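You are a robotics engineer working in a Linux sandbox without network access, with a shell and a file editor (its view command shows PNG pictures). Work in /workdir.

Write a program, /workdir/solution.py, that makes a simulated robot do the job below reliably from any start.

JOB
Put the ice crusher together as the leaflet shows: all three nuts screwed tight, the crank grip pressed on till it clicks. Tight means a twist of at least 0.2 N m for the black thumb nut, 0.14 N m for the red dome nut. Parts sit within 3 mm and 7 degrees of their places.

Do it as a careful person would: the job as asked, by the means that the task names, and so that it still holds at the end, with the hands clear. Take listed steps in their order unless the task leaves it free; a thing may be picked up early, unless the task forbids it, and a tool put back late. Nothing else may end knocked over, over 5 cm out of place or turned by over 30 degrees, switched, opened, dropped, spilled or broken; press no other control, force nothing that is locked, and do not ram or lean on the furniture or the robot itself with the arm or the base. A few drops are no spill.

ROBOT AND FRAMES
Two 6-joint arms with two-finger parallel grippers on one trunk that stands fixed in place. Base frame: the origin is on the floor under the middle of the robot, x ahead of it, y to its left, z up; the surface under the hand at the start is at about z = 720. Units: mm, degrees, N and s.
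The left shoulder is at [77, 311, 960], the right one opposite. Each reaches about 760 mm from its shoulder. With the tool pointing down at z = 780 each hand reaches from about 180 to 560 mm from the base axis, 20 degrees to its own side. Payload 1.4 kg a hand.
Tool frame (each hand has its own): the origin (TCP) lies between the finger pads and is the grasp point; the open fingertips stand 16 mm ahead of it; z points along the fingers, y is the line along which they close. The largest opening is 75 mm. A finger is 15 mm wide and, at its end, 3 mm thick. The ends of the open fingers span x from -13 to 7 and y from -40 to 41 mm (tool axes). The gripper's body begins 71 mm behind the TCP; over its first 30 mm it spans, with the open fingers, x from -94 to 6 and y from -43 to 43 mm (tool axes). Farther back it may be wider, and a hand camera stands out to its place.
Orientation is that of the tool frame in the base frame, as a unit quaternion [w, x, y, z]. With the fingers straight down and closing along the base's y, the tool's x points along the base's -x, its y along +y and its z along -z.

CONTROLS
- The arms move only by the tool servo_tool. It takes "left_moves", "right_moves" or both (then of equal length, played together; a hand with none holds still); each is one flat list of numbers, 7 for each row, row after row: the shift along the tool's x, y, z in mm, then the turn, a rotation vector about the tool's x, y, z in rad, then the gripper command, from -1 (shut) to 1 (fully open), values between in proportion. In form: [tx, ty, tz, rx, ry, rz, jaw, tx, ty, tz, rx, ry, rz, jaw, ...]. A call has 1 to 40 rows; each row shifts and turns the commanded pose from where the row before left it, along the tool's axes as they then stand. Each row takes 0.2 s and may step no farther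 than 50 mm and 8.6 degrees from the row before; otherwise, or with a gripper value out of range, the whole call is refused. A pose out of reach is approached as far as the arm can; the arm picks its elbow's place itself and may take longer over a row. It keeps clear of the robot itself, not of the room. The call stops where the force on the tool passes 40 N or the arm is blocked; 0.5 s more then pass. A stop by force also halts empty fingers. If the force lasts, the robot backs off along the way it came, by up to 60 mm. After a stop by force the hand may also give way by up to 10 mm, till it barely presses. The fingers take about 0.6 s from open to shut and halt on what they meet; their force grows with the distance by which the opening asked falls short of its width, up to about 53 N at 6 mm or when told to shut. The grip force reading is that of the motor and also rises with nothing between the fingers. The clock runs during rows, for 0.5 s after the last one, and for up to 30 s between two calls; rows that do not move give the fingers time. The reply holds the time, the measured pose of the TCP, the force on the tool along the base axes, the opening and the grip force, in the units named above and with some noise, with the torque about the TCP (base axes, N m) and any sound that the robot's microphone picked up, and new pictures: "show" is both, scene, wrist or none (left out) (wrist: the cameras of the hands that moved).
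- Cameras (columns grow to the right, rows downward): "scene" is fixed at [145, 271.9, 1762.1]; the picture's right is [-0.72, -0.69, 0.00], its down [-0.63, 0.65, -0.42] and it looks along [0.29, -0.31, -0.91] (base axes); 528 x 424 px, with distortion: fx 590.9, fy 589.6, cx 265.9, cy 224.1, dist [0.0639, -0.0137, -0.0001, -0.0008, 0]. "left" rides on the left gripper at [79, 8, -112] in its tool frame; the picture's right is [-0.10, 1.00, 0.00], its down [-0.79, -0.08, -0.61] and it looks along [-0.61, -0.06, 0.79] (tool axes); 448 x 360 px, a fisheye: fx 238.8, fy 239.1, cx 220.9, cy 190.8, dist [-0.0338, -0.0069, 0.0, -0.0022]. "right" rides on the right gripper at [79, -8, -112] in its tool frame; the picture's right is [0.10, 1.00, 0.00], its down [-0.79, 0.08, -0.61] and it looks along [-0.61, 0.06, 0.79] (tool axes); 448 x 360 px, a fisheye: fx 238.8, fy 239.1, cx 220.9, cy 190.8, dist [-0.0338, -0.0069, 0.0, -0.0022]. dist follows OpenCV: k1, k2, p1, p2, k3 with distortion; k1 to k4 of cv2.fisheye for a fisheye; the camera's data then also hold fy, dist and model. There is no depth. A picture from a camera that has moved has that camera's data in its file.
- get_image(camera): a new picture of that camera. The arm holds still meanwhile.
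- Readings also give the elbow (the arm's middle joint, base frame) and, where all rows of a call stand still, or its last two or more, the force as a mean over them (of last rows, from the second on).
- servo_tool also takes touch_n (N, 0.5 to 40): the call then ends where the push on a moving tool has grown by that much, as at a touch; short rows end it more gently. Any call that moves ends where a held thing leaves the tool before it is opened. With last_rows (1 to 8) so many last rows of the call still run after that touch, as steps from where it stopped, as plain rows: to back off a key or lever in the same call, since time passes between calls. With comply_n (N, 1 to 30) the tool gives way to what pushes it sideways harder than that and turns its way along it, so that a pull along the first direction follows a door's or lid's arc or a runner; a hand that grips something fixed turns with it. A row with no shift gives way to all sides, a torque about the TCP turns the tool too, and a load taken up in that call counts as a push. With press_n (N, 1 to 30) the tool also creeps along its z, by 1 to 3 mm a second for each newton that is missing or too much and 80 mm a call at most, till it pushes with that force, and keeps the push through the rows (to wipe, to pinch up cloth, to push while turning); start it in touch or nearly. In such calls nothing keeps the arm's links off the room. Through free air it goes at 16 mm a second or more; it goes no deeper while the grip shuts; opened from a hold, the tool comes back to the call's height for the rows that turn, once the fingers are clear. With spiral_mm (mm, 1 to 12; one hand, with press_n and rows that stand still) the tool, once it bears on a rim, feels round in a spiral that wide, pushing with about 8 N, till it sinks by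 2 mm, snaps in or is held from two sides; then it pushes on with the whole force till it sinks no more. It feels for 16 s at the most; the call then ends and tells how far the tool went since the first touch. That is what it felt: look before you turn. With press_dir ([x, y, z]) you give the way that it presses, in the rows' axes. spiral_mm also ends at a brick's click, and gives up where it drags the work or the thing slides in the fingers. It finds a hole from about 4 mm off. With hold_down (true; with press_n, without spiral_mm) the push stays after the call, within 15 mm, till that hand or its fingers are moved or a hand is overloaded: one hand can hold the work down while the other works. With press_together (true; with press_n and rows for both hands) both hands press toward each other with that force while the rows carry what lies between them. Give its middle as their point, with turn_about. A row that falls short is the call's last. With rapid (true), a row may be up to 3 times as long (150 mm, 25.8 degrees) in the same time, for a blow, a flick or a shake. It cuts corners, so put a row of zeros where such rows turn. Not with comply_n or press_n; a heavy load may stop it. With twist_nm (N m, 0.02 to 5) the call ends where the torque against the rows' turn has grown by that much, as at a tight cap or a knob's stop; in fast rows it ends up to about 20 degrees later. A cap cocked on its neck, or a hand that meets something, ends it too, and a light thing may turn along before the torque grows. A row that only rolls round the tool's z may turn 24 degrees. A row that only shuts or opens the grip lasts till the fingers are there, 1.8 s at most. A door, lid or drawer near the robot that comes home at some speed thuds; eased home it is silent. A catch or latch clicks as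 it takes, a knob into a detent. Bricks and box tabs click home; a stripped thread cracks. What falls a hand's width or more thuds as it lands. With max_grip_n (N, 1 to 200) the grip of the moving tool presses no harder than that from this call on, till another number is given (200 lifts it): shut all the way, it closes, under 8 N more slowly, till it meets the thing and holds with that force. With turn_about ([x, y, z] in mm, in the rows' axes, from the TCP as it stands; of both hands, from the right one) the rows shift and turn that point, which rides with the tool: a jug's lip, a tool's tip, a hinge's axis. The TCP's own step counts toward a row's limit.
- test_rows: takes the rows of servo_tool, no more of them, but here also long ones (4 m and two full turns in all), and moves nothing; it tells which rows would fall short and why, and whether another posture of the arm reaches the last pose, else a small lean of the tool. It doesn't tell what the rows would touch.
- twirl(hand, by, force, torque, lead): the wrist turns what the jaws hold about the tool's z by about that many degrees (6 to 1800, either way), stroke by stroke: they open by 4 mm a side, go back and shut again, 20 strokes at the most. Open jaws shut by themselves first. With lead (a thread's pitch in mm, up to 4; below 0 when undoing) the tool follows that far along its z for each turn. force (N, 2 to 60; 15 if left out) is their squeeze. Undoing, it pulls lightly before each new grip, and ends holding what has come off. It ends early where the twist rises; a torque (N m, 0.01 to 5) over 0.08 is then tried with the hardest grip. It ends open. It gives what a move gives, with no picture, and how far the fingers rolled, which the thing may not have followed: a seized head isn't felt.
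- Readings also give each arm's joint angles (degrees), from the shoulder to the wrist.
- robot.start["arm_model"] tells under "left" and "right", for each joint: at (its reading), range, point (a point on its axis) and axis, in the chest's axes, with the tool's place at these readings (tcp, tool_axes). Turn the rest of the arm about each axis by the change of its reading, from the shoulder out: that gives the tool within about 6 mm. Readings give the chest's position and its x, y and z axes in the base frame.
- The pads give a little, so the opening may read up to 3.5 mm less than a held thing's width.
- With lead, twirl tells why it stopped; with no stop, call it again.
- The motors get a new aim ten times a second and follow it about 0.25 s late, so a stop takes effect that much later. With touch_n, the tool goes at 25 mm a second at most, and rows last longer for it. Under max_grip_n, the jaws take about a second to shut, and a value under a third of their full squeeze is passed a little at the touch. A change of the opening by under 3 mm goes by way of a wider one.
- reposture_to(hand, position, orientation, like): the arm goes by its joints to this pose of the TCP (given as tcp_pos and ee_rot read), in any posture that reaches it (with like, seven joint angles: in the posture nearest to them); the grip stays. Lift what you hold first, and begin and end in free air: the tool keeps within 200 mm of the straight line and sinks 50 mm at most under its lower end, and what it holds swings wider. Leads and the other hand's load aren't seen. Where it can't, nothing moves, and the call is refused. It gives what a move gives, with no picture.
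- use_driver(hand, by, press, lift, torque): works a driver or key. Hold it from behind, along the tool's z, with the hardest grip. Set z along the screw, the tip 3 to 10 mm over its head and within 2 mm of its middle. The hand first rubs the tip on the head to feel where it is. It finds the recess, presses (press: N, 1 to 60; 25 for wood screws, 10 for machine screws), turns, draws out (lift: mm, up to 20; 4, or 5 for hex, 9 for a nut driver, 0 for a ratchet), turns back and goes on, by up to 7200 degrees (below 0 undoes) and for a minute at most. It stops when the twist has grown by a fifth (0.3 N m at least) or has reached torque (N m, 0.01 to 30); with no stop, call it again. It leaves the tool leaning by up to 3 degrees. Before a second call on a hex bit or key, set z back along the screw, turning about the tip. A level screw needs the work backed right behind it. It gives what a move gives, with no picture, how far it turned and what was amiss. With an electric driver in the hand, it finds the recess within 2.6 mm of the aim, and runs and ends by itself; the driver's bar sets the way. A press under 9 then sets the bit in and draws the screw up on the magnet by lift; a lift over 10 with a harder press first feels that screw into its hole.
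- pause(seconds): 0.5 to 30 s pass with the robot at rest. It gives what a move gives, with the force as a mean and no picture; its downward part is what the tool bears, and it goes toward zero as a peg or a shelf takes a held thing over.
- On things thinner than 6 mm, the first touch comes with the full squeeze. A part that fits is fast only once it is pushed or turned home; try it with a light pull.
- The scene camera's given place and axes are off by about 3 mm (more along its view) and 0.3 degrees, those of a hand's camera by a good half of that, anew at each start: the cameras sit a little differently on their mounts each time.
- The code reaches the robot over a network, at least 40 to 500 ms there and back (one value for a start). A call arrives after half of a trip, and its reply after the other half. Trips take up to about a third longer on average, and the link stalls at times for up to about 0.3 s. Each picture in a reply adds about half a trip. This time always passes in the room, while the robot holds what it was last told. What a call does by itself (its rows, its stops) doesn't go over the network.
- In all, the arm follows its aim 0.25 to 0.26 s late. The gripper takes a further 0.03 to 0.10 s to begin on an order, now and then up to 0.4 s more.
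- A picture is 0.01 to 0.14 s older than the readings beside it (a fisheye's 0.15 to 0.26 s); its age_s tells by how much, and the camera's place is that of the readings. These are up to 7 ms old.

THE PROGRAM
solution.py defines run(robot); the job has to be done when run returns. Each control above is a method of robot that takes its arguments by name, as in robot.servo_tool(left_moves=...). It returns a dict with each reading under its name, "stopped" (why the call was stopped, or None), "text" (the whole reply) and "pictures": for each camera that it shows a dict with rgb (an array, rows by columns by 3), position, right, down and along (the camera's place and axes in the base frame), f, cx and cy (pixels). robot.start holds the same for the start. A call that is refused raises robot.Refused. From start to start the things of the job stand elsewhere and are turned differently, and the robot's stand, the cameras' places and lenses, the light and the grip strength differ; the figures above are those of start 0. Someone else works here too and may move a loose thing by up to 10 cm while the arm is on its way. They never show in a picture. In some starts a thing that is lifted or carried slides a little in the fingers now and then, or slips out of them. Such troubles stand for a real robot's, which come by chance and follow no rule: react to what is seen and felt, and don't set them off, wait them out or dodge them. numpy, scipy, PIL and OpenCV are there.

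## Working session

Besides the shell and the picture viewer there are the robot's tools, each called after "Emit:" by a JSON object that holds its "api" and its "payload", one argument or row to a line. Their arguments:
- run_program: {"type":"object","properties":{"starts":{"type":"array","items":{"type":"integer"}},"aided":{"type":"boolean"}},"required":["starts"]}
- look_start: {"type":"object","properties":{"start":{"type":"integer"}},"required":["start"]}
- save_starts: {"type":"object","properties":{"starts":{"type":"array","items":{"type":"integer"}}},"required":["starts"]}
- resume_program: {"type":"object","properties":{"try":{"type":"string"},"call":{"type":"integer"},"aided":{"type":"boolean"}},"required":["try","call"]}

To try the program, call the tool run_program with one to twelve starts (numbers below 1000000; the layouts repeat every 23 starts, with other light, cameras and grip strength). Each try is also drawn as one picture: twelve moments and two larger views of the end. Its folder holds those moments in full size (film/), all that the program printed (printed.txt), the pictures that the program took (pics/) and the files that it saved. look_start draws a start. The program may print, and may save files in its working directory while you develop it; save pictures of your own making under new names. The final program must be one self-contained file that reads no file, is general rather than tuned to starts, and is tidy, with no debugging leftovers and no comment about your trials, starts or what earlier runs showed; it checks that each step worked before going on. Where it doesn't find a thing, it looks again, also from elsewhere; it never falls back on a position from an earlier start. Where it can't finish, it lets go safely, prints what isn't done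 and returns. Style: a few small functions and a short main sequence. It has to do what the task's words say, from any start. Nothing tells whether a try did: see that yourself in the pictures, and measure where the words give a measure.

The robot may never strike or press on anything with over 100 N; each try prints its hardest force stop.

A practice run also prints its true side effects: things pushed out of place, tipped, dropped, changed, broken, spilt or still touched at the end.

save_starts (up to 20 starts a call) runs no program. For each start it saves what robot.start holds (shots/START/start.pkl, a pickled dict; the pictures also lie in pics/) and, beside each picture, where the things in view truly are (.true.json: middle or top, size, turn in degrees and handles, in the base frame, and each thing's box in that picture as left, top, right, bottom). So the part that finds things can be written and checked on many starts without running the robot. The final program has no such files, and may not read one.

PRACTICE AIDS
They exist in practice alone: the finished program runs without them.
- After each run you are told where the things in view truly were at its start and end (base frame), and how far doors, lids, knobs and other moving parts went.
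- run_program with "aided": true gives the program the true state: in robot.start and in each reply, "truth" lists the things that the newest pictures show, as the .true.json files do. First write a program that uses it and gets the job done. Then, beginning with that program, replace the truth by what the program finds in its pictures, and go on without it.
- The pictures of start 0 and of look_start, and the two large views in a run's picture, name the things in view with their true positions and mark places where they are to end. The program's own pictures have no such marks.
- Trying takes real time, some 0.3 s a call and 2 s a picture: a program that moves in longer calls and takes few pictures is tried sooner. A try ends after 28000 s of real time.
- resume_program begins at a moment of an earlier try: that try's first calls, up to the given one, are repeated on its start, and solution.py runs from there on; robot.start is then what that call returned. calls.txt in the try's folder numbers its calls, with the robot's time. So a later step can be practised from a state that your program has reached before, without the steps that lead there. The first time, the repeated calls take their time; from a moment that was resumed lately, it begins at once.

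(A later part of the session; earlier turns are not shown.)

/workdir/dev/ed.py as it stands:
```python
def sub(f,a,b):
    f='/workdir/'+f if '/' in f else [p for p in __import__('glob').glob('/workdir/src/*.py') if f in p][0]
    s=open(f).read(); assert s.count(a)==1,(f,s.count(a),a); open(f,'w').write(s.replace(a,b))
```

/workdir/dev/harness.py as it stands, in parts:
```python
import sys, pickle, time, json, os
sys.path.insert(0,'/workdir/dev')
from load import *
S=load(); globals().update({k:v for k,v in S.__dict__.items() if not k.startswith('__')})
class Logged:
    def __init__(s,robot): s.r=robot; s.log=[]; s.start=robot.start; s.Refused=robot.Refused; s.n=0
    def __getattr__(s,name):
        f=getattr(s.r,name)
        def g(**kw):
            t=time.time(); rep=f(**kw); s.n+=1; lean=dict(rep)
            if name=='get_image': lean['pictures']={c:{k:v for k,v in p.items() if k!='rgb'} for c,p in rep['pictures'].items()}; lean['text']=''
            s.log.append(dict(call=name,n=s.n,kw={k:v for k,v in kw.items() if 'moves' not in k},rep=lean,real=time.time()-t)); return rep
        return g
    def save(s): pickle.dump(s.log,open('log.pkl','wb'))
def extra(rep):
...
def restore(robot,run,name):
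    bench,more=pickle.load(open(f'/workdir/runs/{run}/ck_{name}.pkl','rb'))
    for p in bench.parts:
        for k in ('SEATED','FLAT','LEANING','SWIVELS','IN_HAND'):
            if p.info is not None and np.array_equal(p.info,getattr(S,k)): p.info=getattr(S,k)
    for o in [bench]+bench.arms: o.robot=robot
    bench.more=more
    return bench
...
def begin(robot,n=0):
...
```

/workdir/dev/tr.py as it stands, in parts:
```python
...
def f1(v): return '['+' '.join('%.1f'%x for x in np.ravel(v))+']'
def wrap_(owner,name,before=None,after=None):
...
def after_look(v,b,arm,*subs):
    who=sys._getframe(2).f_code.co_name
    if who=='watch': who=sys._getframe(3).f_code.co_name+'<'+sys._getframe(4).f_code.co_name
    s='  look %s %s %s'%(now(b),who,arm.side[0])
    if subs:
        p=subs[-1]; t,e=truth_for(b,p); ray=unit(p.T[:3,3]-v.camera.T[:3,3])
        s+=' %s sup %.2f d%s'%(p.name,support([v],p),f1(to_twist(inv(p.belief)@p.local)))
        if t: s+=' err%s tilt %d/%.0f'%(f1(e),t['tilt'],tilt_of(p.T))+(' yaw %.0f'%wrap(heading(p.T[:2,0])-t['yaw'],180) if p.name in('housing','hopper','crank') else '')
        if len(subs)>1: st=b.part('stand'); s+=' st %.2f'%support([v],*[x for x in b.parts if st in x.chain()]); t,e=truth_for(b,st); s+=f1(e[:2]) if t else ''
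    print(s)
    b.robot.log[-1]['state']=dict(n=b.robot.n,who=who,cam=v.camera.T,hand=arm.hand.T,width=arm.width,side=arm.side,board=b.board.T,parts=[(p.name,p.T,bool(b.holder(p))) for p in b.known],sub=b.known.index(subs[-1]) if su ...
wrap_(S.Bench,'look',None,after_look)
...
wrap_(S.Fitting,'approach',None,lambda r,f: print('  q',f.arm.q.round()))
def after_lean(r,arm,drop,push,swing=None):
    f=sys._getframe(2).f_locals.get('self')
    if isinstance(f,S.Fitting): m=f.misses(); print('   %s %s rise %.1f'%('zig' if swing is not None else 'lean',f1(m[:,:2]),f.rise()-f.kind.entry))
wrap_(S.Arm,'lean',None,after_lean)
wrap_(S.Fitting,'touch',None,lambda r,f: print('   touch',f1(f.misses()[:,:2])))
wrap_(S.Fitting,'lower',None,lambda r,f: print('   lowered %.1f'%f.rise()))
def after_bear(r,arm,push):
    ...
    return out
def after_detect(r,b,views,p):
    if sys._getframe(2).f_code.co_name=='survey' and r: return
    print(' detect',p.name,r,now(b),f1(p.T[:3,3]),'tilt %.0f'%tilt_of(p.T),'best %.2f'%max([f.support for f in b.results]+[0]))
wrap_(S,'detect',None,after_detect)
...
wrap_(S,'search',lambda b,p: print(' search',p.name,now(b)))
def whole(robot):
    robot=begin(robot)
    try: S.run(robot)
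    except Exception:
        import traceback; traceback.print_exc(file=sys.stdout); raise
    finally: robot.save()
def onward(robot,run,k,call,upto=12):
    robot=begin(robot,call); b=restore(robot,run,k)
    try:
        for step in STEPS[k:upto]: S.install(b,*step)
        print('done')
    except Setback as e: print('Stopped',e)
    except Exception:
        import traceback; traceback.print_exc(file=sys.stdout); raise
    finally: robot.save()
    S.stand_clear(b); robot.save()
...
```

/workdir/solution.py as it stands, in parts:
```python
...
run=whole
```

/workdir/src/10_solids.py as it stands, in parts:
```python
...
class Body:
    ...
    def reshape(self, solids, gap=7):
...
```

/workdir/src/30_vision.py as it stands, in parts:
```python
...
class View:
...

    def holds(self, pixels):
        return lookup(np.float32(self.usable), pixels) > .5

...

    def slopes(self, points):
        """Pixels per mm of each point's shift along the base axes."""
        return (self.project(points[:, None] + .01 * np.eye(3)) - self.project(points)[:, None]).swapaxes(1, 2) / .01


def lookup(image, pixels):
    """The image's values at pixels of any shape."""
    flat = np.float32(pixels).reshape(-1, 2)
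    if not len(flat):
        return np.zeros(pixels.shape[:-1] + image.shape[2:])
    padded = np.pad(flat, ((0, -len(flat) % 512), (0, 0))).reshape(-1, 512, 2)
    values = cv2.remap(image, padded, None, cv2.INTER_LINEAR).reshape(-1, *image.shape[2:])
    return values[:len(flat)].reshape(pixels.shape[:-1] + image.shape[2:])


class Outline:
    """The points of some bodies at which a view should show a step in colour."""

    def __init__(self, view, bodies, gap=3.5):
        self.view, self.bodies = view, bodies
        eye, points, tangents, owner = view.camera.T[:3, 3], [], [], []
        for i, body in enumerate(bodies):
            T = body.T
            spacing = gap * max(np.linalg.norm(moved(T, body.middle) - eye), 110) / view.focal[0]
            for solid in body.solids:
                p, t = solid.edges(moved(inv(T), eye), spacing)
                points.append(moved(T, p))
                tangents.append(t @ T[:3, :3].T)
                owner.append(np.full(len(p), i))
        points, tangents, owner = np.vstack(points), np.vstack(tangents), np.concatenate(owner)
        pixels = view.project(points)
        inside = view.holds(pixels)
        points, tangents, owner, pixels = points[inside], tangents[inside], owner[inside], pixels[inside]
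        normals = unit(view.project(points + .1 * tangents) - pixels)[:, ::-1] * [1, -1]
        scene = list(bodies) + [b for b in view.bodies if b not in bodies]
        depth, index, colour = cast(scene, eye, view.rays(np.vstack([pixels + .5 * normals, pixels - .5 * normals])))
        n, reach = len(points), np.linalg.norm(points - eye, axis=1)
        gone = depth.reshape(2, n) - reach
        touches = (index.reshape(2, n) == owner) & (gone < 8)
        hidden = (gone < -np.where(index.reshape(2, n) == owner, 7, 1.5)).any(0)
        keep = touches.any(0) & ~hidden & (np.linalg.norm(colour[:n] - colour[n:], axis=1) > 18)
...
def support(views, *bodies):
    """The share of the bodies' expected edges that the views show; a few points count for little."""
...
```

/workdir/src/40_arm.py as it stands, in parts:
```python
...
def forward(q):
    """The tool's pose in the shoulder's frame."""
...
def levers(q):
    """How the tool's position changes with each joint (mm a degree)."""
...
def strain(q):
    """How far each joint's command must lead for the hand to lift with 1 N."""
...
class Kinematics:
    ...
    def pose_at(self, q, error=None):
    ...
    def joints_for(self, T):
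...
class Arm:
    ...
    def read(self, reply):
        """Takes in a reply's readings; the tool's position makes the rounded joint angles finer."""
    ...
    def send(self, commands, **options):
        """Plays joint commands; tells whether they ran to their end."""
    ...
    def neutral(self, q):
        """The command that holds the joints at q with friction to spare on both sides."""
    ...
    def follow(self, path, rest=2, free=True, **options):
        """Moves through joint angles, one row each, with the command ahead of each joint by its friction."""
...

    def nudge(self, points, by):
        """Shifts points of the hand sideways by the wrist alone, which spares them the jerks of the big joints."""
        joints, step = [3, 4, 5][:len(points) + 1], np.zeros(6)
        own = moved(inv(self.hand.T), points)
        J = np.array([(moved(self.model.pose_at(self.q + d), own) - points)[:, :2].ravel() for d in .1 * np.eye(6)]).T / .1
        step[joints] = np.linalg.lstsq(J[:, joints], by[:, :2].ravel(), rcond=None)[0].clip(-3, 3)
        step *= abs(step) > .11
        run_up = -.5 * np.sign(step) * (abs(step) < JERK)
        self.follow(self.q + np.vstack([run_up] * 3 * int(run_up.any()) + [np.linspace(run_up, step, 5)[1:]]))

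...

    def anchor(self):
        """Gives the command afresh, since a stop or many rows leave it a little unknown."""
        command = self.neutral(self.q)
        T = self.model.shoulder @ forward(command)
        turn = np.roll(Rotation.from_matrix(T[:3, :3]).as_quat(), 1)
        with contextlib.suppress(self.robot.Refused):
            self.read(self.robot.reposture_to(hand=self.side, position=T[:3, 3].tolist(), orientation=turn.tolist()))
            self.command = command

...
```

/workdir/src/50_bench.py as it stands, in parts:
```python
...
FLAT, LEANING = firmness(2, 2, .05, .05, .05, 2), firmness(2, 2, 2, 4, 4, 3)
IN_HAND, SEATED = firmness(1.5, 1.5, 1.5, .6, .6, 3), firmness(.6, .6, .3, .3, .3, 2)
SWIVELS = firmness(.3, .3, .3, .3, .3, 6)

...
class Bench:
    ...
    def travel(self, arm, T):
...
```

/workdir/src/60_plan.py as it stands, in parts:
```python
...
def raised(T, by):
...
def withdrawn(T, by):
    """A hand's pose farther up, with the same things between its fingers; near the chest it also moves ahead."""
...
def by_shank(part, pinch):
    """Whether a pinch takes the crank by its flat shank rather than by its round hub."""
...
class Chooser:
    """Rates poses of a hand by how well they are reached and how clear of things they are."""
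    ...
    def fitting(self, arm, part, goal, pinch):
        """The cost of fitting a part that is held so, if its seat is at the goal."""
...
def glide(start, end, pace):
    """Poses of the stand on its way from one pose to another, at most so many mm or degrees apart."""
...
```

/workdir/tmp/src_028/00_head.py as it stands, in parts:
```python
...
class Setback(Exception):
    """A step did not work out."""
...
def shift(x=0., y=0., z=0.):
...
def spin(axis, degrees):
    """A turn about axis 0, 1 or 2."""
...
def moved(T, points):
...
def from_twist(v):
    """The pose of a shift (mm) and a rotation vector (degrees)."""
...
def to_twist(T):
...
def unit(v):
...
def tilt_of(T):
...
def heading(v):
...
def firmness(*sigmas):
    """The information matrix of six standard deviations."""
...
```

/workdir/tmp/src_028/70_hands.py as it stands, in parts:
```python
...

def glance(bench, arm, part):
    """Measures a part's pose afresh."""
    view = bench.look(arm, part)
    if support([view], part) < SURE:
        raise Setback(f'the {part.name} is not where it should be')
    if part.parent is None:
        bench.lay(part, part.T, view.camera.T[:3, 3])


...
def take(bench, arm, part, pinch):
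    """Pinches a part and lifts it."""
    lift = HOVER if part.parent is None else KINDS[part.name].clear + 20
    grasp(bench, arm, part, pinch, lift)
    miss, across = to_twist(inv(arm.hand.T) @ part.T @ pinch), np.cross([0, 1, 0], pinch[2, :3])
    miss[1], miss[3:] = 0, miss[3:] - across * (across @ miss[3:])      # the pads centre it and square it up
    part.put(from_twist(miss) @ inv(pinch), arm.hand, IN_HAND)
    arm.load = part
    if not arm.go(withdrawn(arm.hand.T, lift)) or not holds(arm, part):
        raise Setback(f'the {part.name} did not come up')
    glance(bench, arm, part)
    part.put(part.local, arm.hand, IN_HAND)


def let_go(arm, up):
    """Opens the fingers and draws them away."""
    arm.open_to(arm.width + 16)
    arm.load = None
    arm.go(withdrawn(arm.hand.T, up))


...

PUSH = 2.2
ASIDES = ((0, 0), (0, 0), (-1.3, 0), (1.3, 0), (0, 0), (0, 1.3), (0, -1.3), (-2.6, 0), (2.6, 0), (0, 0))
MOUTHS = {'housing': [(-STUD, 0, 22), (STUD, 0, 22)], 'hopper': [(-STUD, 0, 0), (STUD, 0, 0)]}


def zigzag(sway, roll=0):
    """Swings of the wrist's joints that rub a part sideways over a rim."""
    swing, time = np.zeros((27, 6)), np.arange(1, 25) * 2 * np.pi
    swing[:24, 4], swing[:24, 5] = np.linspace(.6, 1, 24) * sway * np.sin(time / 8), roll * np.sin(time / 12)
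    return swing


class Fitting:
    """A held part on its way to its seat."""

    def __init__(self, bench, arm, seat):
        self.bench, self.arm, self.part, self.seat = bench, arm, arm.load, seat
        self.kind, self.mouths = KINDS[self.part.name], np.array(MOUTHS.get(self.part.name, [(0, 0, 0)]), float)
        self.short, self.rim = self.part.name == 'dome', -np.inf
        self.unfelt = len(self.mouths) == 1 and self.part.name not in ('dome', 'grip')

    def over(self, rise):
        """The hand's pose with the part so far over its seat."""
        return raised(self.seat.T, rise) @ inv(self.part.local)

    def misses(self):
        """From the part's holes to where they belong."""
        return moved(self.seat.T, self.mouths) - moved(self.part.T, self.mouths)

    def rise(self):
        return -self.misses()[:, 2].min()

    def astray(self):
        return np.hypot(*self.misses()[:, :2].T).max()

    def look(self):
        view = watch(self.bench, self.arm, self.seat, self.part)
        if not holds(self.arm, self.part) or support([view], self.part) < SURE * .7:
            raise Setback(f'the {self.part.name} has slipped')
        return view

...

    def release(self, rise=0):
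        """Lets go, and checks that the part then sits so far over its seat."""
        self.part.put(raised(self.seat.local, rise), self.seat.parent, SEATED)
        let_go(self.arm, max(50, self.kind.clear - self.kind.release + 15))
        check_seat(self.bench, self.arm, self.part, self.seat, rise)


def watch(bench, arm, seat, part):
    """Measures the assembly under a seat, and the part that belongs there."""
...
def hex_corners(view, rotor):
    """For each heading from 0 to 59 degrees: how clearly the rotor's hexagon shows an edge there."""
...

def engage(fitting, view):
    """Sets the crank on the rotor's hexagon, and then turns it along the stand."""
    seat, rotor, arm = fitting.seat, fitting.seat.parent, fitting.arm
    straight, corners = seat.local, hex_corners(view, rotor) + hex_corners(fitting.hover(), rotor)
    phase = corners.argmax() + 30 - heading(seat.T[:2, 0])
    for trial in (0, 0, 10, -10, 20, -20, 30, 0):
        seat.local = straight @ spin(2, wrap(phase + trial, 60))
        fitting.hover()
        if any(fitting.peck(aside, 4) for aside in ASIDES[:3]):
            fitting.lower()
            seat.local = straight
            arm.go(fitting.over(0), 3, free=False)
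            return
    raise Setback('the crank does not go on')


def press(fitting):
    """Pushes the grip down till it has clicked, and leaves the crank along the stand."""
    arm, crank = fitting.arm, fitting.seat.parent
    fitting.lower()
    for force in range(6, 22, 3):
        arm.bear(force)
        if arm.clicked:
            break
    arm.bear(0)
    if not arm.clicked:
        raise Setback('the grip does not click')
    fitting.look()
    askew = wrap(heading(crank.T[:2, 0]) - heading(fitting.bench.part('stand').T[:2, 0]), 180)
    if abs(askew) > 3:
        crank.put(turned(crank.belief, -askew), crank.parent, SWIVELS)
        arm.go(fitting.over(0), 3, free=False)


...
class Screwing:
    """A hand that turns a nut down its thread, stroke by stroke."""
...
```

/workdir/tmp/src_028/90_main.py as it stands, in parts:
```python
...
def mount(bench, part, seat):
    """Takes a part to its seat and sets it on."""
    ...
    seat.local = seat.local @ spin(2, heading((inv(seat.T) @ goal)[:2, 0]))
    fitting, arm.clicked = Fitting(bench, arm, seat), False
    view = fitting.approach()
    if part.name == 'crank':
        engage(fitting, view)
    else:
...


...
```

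```bash
cd /workdir; cp -r src tmp/src_pre_scan; cat > tmp/e2.py <<'EOF'
import sys,glob; sys.path.insert(0,'/workdir/dev')
from ed import sub
def cut(f,a,b,new):
    f=[p for p in glob.glob('/workdir/src/*.py') if f in p][0]; s=open(f).read(); assert s.count(a)==1,(a,s.count(a)); i=s.index(a); j=s.index(b,i); open(f,'w').write(s[:i]+new+s[j:])

cut('40_','    def nudge(self','    def anchor(self','''    def slopes(self, points):
        """How points of the hand move with each joint (mm a degree)."""
        own, here = moved(inv(self.hand.T), points), self.model.pose_at(self.q)
        return np.stack([moved(self.model.pose_at(self.q + d) - here, own) for d in .1 * np.eye(6)], -1) / .1

    def nudge(self, points, by):
        """Shifts points of the hand sideways by the wrist alone, which spares them the jerks of the big joints."""
        joints, step = [3, 4, 5][:len(points) + 1], np.zeros(6)
        J = self.slopes(points)[:, :2].reshape(-1, 6)
        step[joints] = np.linalg.lstsq(J[:, joints], by[:, :2].ravel(), rcond=None)[0].clip(-3, 3)
        step *= abs(step) > .11
        run_up = -.5 * np.sign(step) * (abs(step) < JERK)
        self.follow(self.q + np.vstack([run_up] * 3 * int(run_up.any()) + [np.linspace(run_up, step, 5)[1:]]))

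    def shoulder_step(self, up):
        return np.array([0, up / levers(self.q)[2, 1], 0, 0, 0, 0])

    def hoist(self, up):
        """Lifts the hand by the shoulder alone."""
        self.follow(self.q + np.linspace(0, 1, 4)[1:, None] * self.shoulder_step(up), free=False)

    def pushing(self, push):
        """The command with which the hand pushes straight down on what it touches."""
        return self.neutral(self.q) - push * strain(self.q) + [0, self.friction[1] * (push > 0), 0, 0, 0, 0]

    def lean(self, drop, push):
        """Sinks by the shoulder alone by so many mm and then pushes down; friction holds the other joints."""
        start, slack = self.neutral(self.q), .7 * self.friction + [0, np.inf, 0, 0, 0, 0]
        goal = start + self.shoulder_step(-drop) + np.clip(self.pushing(push) - start, -slack, slack)
        self.send([*np.linspace(start, goal, 4)[1:], *[goal] * 4])

    def bear(self, push):
        goal = self.pushing(push)
        self.send([*np.linspace(self.command, goal, 5)[1:], goal, goal])

    def rub(self, start, end, sways):
        """Creeps from one command to another while the three joints of the wrist sway by these angles."""
        waves = np.sin(np.outer(np.arange(1, 13), [0, 0, 0, 2, 3, 2]) * np.pi / 12)
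        self.send(np.linspace(start, end, 12) + waves * [0, 0, 0, *sways])

''')

cut('70_','def glance(','def holds(','''def glance(bench, arm, part, least=SURE):
    """Measures a part's pose afresh; a poor view leaves it as it was."""
    view = bench.look(arm, part)
    found = support([view], part)
    if found < least:
        raise Setback(f'the {part.name} is not where it should be')
    if found < SURE:
        part.local = part.belief
    elif part.parent is None:
        bench.lay(part, part.T, view.camera.T[:3, 3])


''')
sub('70_','''    glance(bench, arm, part)
    arm.go(part.T @ pinch, 6''','''    glance(bench, arm, part, SURE * .4)
    arm.go(part.T @ pinch, 6''')
cut('70_','    miss, across = to_twist','def let_go(','''    miss, flat = to_twist(inv(arm.hand.T) @ part.T @ pinch), by_shank(part, pinch)
    for axis in [np.cross([0, 1, 0], pinch[2, :3]), pinch[2, :3]][:1 + flat]:       # the pads centre it and square it up
        miss[1], miss[3:] = 0, miss[3:] - axis * (axis @ miss[3:])
    part.put(from_twist(miss) @ inv(pinch), arm.hand, firmness(1.5, 1.5, 1.5, .6, .6, .7 if flat else 3))
    arm.load = part
    if not arm.go(withdrawn(arm.hand.T, lift)) or not holds(arm, part):
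        raise Setback(f'the {part.name} did not come up')
    glance(bench, arm, part, SURE * .7)


''')
sub('50_','IN_HAND, SEATED = firmness(1.5, 1.5, 1.5, .6, .6, 3), firmness(.6, .6, .3, .3, .3, 2)\nSWIVELS = firmness(.3, .3, .3, .3, .3, 6)','SEATED, SWIVELS = firmness(.6, .6, .3, .3, .3, 2), firmness(.3, .3, .3, .3, .3, 6)')

cut('70_','PUSH = 2.2','    def release(self','''PUSH = 2.2
LANDINGS = ((3, 0), (5.5, 0), (3, 1.5), (3, -1.5), (0, 0), (5.5, 2.5), (5.5, -2.5), (8, 0))      # how far short and aside
MOUTHS = {'housing': [(-STUD, 0, 22), (STUD, 0, 22)], 'hopper': [(-STUD, 0, 0), (STUD, 0, 0)]}
LEAD_INS = {'lid': 10.2, 'crank': 9.8}                  # these first pass over a thinner tip that is so long


class Fitting:
    """A held part on its way to its seat."""

    def __init__(self, bench, arm, seat):
        self.bench, self.arm, self.part, self.seat = bench, arm, arm.load, seat
        self.kind, self.mouths = KINDS[self.part.name], np.array(MOUTHS.get(self.part.name, [(0, 0, 0)]), float)
        self.entry, self.rim = self.kind.entry + LEAD_INS.get(self.part.name, 0), -np.inf

    def over(self, rise):
        """The hand's pose with the part so far over its seat."""
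        return raised(self.seat.T, rise) @ inv(self.part.local)

    def holes(self):
        return moved(self.part.T, self.mouths)

    def misses(self):
        """From the part's holes to where they belong."""
        return moved(self.seat.T, self.mouths) - self.holes()

    def rise(self):
        return -self.misses()[:, 2].min()

    def astray(self):
        return np.hypot(*self.misses()[:, :2].T).max()

    def depth(self):
        """How far the part has surely sunk: by the pictures, or by the readings since it bore on the rim."""
        return max(self.entry - self.rise() - 2, self.rim - forward(self.arm.q)[2, 3])

    def look(self):
        view = watch(self.bench, self.arm, self.seat, self.part)
        if not holds(self.arm, self.part) or support([view], self.part) < SURE * .7:
            raise Setback(f'the {self.part.name} has slipped')
        return view

    def approach(self):
        self.bench.travel(self.arm, self.over(self.kind.clear + 22))
        view = self.look()
        if self.kind.clear > self.entry + 14:
            self.arm.go(self.over(self.kind.clear + 10), 8, within=2)
        return view

    def hover(self):
        self.arm.go(self.over(self.entry + 6), 8, within=2)
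        self.arm.anchor()
        return self.look()

    def land(self, offset):
        """Sets the part down on the rim, with its holes so far from their places."""
        for _ in range(5):
            drift = self.arm.slopes(self.holes()) @ self.arm.shoulder_step(self.entry - self.rise())
            by = self.misses() + offset - drift
            if np.hypot(*by[:, :2].T).max() > .7:
                self.arm.nudge(self.holes(), by)
        self.arm.lean(self.rise() - self.entry, PUSH)
        if abs(self.rise() - self.entry) < 3.5:
            self.rim = max(self.rim, forward(self.arm.q)[2, 3])

    def sunk(self):
        """Whether the part has gone on; if it seems so, it must also go deeper."""
        if self.depth() > 1.2:
            self.arm.lean(min(self.rise() - self.kind.release, 5), PUSH + 1)
        near = 5 if self.part.radius < 20 else 7
        return self.astray() < near and self.depth() > min(.55 * (self.entry - self.kind.release), 4)

    def scan(self, short, aside):
        """A picture tells little about distance: so the part lands short, and is rubbed onward till it drops."""
        arm, step = self.arm, np.zeros(6)
        way = unit(unit((self.part.T - arm.camera.T)[:3, 3] * [1, 1, 0]) + spin(2, arm.q[0])[:3, 0])
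        self.land(aside * np.cross(UP, way) - short * way)
        step[[1, 3, 4]] = np.linalg.solve(arm.slopes(self.holes()).mean(0)[:, [1, 3, 4]], 3 * way)
        aim = arm.pushing(PUSH) + [0, 0, 0, np.sign(step[3]) * arm.friction[3] / 2, 0, 0]
        for k in range(8):
            if self.sunk():
                return True
            if k == 7 or self.astray() > 10 or self.misses().mean(0) @ way < -max(short, 3.5):
                break
            arm.rub(aim + k * step, aim + (k + 1) * step, (-1) ** k * np.array([0, 2.3, len(self.mouths) - 1]))
        arm.hoist(self.entry + 4 - self.rise())
        return False

    def enter(self, play=0):
        """Sets the part on whatever it meets next, with which it has so much play."""
        for short, aside in LANDINGS:
            self.hover()
            if self.scan(short - play, aside):
                return
        raise Setback(f'the {self.part.name} does not go on')

    def lead_in(self):
        if self.part.name in LEAD_INS:
            self.enter(3)
            self.entry, self.rim = self.kind.entry, -np.inf

    def swing(self, local):
        """Gives the seat a new heading, and turns the part to it about its own axis."""
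        rise, self.seat.local = self.rise(), local
        poses = glide(self.part.T, raised(self.seat.T, rise), 4)
        self.arm.follow([self.arm.model.joints_for(T @ inv(self.part.local)) for T in poses], free=False)

    def lower(self):
        """Slides the part straight down from where it has gone on."""
        arm, part = self.arm, self.part
        part.put(inv(arm.hand.T) @ shift(*self.misses().mean(0)[:2]) @ part.T, arm.hand, part.info)
        for _ in range(4):
            arm.go(self.over(self.kind.release - 2), 5, free=False)
            if self.rise() < self.kind.release + 2.5:
                break
            arm.rub(*[arm.pushing(PUSH + 1)] * 2, (2, 2.3, 0))

''')
cut('70_','def engage(','def press(','''def engage(fitting, view):
    """Sets the crank on the rotor's hexagon at the handiest heading that fits, and then turns it along the stand."""
    seat, crank, chooser = fitting.seat, fitting.part, Chooser(fitting.bench, fitting.part)
    straight, goal, corners = seat.local, seat.T, hex_corners(view, seat.parent)

    def cost(turn):
        return chooser.fitting(fitting.arm, crank, goal @ spin(2, turn), inv(crank.local)) + abs(turn) / 60

    for trial, landing in zip((0, 0, 8, -8, 0, 16, -16, 24, -24, 30), itertools.cycle(LANDINGS[:4])):
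        corners = .7 * corners + hex_corners(fitting.hover(), seat.parent)
        phase = (corners.argmax() + 30 + trial - heading(goal[:2, 0])) % 60
        fitting.swing(straight @ spin(2, min(phase, phase - 60, key=cost)))
        fitting.hover()
        if fitting.scan(*landing):
            fitting.lower()
            return fitting.swing(straight)
    raise Setback('the crank does not go on')


''')
sub('90_','''    view = fitting.approach()
''','''    view = fitting.approach()
    fitting.lead_in()
''')

T='dev/tr.py'
sub(T,'''def after_lean(r,arm,drop,push,swing=None):
    f=sys._getframe(2).f_locals.get('self')
    if isinstance(f,S.Fitting): m=f.misses(); print('   %s %s rise %.1f'%('zig' if swing is not None else 'lean',f1(m[:,:2]),f.rise()-f.kind.entry))
wrap_(S.Arm,'lean',None,after_lean)
wrap_(S.Fitting,'touch',None,lambda r,f: print('   touch',f1(f.misses()[:,:2])))
''','''def after_lean(tag):
    def g(r,arm,*a):
        f=sys._getframe(2).f_locals.get('self')
        if isinstance(f,S.Fitting):
            way=unit(unit((f.part.T-arm.camera.T)[:3,3]*[1,1,0])+spin(2,arm.q[0])[:3,0]); m=-f.misses()@np.array([way,np.cross(UP,way)]).T
            print('   %s c%d %s rise %.1f h %.1f'%(sys._getframe(2).f_code.co_name+tag,arm.robot.n,f1(m),f.rise()-f.entry,forward(arm.q)[2,3]-f.rim))
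    return g
wrap_(S.Arm,'lean',None,after_lean(''))
wrap_(S.Arm,'rub',None,after_lean(''))
wrap_(S.Fitting,'scan',None,lambda r,f,*a: print('   ->',r,a))
wrap_(S.Fitting,'swing',None,lambda r,f,L: print('   swing to %.0f'%heading(f.part.T[:2,0])))
''')
sub(T,'''def whole(robot):
    robot=begin(robot)
    try: S.run(robot)
''','''def whole(robot,cap=4500,screw=True):
    robot=begin(robot); robot.cap=cap
    if not screw: noscrew()
    try: S.run(robot)
    except Capped: print('Stopped: CAP')
''')
sub(T,'''def onward(robot,run,k,call,upto=12):
    robot=begin(robot,call); b=restore(robot,run,k)
''','''def noscrew():
    S.Screwing.run=lambda s: print('  (no screwing)',s.arm.side,'pitch %.0f'%(180-tilt_of(s.pinch)),s.first,s.last)
def onward(robot,run,k,call,upto=12,cap=4500,screw=True):
    robot=begin(robot,call); b=restore(robot,run,k); robot.cap=cap
    if not screw: noscrew()
''')
sub(T,"    except Setback as e: print('Stopped',e)\n","    except Setback as e: print('Stopped',e)\n    except Capped: print('Stopped: CAP'); return\n")
sub(T,"    if sys._getframe(2).f_code.co_name=='survey' and r: return\n","    if sys._getframe(2).f_code.co_name=='survey' and r: SC[p.name]=min(SC.get(p.name,9),max([f.support for f in b.results]+[0])); return\n")
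sub(T,"def after_detect(","SC={}\ndef after_detect(")
sub(T,"    print(s)\nwrap_(S,'survey'","    print(s); print('  scores',' '.join('%s %.2f'%x for x in SC.items()))\nwrap_(S,'survey'")
H='dev/harness.py'
sub(H,'class Logged:','class Capped(BaseException): pass\nclass Logged:')
sub(H,'s.n=0\n','s.n=0; s.cap=1e9\n')
sub(H,"real=time.time()-t)); return rep","real=time.time()-t))\n            if rep.get('time_s',0)>s.cap: raise Capped()\n            return rep")
sub(H,",'SWIVELS','IN_HAND')",",'SWIVELS')")
EOF
python3 tmp/e2.py; grep -n IN_HAND src/*; cat src/80_find.py; cat solution.py
```

```text
# ---------------------------------------------------------------- finding things

LAYERS = np.array([3, 7, 11, 15, 20, 26, 32, 38, 48, 58, 68, 82, 96, 112])
PLAIN = .25                             # the least support for a thing that is newly found
WINGED = ('board', 'stand', 'housing', 'hopper', 'crank')
FALLS = {'nut': (90, 180), 'dome': (90, 180), 'cup': (90,), 'bush': (90,), 'ring': (90,), 'rotor': (90,), 'grip': (90,)}
EASIEST_FIRST = ('stand', 'housing', 'lid', 'hopper', 'bush', 'dome', 'grip', 'nut', 'ring', 'cup', 'crank', 'rotor')
Find = collections.namedtuple('Find', 'support T edges score')


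class Lattice:
    """Points over the table, and how well some views agree on a material at them, apart from the known parts."""

    def __init__(self, bench, views, half=(470, 240), step=4):
        self.views, self.frame, self.step, self.maps = views, bench.board.T, step, {}
        self.floor = moved(self.frame, np.mgrid[-half[0]:half[0]:step, -half[1]:half[1]:step, :1][..., 0].transpose(1, 2, 0))
        self.floor[..., 2] = bench.ground(self.floor.reshape(-1, 3)).reshape(self.floor.shape[:2])
        self.shown = [np.float32(view.usable & ~view.covered(bench.known, 1)) for view in views]
        self.table = (self.agreement('wood', 0) > .4).sum(0) > 15 if bench.board.info is not None else True

    def agreement(self, look, layer):
        if (look, layer) not in self.maps:
            total, count = np.log(.1), 1
            for view, shown in zip(self.views, self.shown):
                pixels = view.project(self.floor + LAYERS[layer] * UP)
                weight = 2 * lookup(shown, pixels)
                total, count = total + weight * lookup(view.materials[look], pixels), count + weight
            self.maps[look, layer] = np.exp(total / count)
        return self.maps[look, layer]

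    def match(self, skins, turn):
        """For each place: how much better a body, so turned, agrees with the views than the space around it does."""
        skins = [(look, moved(turn, skin)) for look, skin in skins]
        reach, score = int(max(abs(skin[:, :2]).max() for _, skin in skins) / self.step) + 5, 0
        shapes = {look: np.zeros((len(LAYERS), 2 * reach + 1, 2 * reach + 1), bool) for look, _ in skins}
        for look, skin in skins:
            i, j = (skin[:, :2] / self.step + reach).round().astype(int).T
            shapes[look][abs(skin[:, 2:] - LAYERS).argmin(1), i, j] = True
        solid = np.any(list(shapes.values()), axis=0)
        halo = ndimage.maximum_filter(solid, (1, 7, 7)) & ~ndimage.maximum_filter(solid, 3)
        for look, shape in shapes.items():
            for k in np.flatnonzero(shape.any((1, 2))):
                kernel = shape[k] - halo[k] * min(shape[k].sum() / halo[k].sum().clip(1), 1.)
                score = score + cv2.filter2D(self.agreement(look, k), -1, kernel, borderType=cv2.BORDER_REPLICATE)
        return score / solid.sum()

    def candidates(self, body, tilt, count):
        """The likeliest poses of a body whose axis is tilted so far, each with its score."""
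        skins = [(s.look, s.skin(self.step * .7)) for s in body.solids if s.look in TINTS]
        lying = spin(1, tilt) @ shift(*-body.middle)
        lying = raised(lying, -moved(lying, body.skin)[:, 2].min())
        yaws = range(0, 360 if body.name == 'crank' or tilt == 90 else 180 if body.name in WINGED else 1, 20 if tilt else 6)
        turns = [spin(2, yaw) @ lying for yaw in yaws]
        scores = np.array([self.match(skins, turn) for turn in turns])
        best = scores.max(0) * (np.maximum.accumulate(np.atleast_1d(self.table)))
        peaks = sorted(np.argwhere(best == ndimage.maximum_filter(best, 9)), key=lambda cell: -best[tuple(cell)])
        return [(best[i, j], pose(self.floor[i, j], self.frame[:3, :3]) @ turns[scores[:, i, j].argmax()])
                for i, j in peaks[:count]]


def leanings(bench, part, T):
    """The ways in which a part at about this pose may rest: flat, or leaning on the board's edge."""
    skin = moved(T, part.skin)
    out = moved(inv(bench.board.T), skin.mean(0))[:2] / [299, 149]
    axis = bench.board.T[:3, :3] @ np.cross(UP, np.r_[np.sign(out) * (abs(out) == abs(out).max()), 0])
    for lean in (0, 12, 24) if np.ptp(bench.ground(skin)) and part.name != 'stand' else (0,):
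        leant = from_twist(np.r_[skin.mean(0), lean * axis]) @ shift(*-skin.mean(0)) @ T
        points = moved(leant, part.skin)
        yield raised(leant, (bench.ground(points) - points[:, 2]).max())


def verify(bench, views, part, T, score):
    """Fits a part to the nearest views from a first guess."""
    middle = moved(T, part.middle)
    views = [view for view in views if view.holds(view.project(middle[None]))[0]]
    views = sorted(views, key=lambda view: np.linalg.norm(view.camera.T[:3, 3] - middle))[:4]
    own = adjoint(inv(T) @ shift(*middle))
    part.put(T, None, np.linalg.inv(own @ np.diag([4, 4, 1, 3, 3, 6]) ** 2 @ own.T))
    for view in views:
        view.bodies = [bench.board, *bench.known]
    fit(views, [part], [part], (5, 3, 2))
    return Find(support(views, part), part.local, (evidence(views, part) - .25).sum(), score)


def detect(bench, views, part):
    """Looks for a part all over some views; tells whether it is found."""
    before = part.T
    part.put(before)
    lattice, tilts = Lattice(bench, views), (0, *FALLS.get(part.name, ()))
    guesses = [guess for tilt in tilts for guess in lattice.candidates(part, tilt, 3 if tilt else 7)]
    least = .35 * max(score for score, _ in guesses)
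    finds = [verify(bench, views, part, trial, score)
             for score, T in guesses if score >= least for trial in leanings(bench, part, T)]
    taken = cKDTree(Room(bench, part).points)
    finds = [find for find in finds if np.mean(taken.query(moved(find.T, part.skin))[0] < 4) < .2]
    bench.results = finds
    best = max(finds, key=lambda find: find.support + find.score / 2, default=None)
    if best is None or best.support < PLAIN:
        part.put(before)
        return False
    rivals = [find for find in finds if np.linalg.norm(moved(find.T - best.T, part.middle)) < 12]
    bench.lay(part, max(rivals, key=lambda find: find.edges).T)
    return True


def overview(bench):
    """Views from high up, which need nothing to be known."""
    views = []
    for arm in bench.arms:
        for turn, reach in ((15, 270), (-35, 340)):
            bench.visit(arm, arm.model.shoulder @ spin(2, turn * arm.sign) @ shift(reach, 0, 15) @ aimed(0, 0))
            view = bench.shoot(arm)
            sweep([view], arm.camera, arm.fingers)
            fit([view], [arm.camera], arm.fingers, (6, 4, 2))
            views.append(view.freeze(arm, bench.chest))
    return views


def find_board(bench, views):
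    """Finds the board, and by it the true poses from which the views were taken."""
    bench.board.put(shift(430, 0, TABLE) @ spin(2, -90))
    T = Lattice(bench, views, (750, 380), 8).candidates(bench.board, 0, 1)[0][1]
    T = pose((*T[:2, 3], TABLE), T[:3, :3]) @ spin(2, 180 * (T[:2, 1] @ T[:2, 3] < 0))
    free, results = [bench.board] + [view.camera.parent for view in views], []
    for along in (0, -35, 35, -70, 70):
        bench.board.put(T @ shift(along), None, firmness(40, 40, .05, .05, .05, 8))
        for view, hand in zip(views, free[1:]):
            view.bodies, hand.local = [bench.board], hand.belief
        for reaches in ((12, 8, 5), (8, 5, 3, 2)):
            for view, hand in zip(views, free[1:]):
                sweep([view], hand)
            fit(views, free, None, reaches)
        results.append((support(views, bench.board), [body.local for body in free]))
    found, poses = max(results, key=lambda result: result[0])
    for body, local in zip(free, poses):
        body.local = local
    if found < .3:
        raise Setback('the board is nowhere to be seen')


def look_over(bench, points, skip=0, distances=(230, 270)):
    """Views onto some points of the table."""
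    views, plans = [], []
    for point in points:
        with contextlib.suppress(Setback):
            plans.append(choose_view(bench, point, bench.arms, skip, distances))
    for arm, T in sorted(plans, key=lambda plan: plan[0].sign):
        with contextlib.suppress(Setback):
            bench.visit(arm, T)
            views.append(bench.look(arm).freeze(arm, bench.chest))
    return views


def all_over(bench):
    return moved(bench.board.T, np.array(list(itertools.product((-230, 0, 230), (-100, 100), [0]))))


def make_sure(bench, views, part):
    """Which way up a nut or a fallen part lies shows only from close by; tells whether it is still found."""
    if part.name != 'nut' and tilt_of(part.T) < 45:
        return True
    return detect(bench, views + look_over(bench, [moved(part.T, part.middle)], 0, (45, 80, 130, 200)), part)


def search(bench, part):
    """Finds a part that is not where it was: nearby at first, then all over the table."""
    near, views = np.r_[part.T[:2, 3], BOARD + 70 * (part.name == 'stand')], []
    part.put(part.T)
    for attempt in range(4):
        around = near + np.array([(0, 0, 0), (-50, 80, 0), (-50, -80, 0)])
        views += look_over(bench, all_over(bench) if attempt % 2 else around, attempt // 2)
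        if views and detect(bench, views, part) and make_sure(bench, views, part):
            return
    raise Setback(f'the {part.name} is nowhere to be seen')


def survey(bench):
    """Finds the board and the stand from high up, and then all the parts from nearer."""
    views = overview(bench)
    find_board(bench, views)
    for part in bench.parts:
        part.put(bench.board.T)
    detect(bench, views, bench.part('stand'))
    views += look_over(bench, all_over(bench))
    parts = sorted(bench.parts, key=lambda part: EASIEST_FIRST.index(part.name))
    for part in parts:
        detect(bench, views, part)
    for part in parts:
        if part not in bench.known or not make_sure(bench, views, part):
            with contextlib.suppress(Setback):
                search(bench, part)
import sys; sys.path.insert(0,'/workdir/dev')
from tr import *
run=whole
```

```bash
cd /workdir; cat > solution.py <<'EOF'
import sys; sys.path.insert(0,'/workdir/dev')
from tr import *
def run(robot): whole(robot,1300,False)
EOF
python3 -c "import solution"
```

```text
(no output)
```

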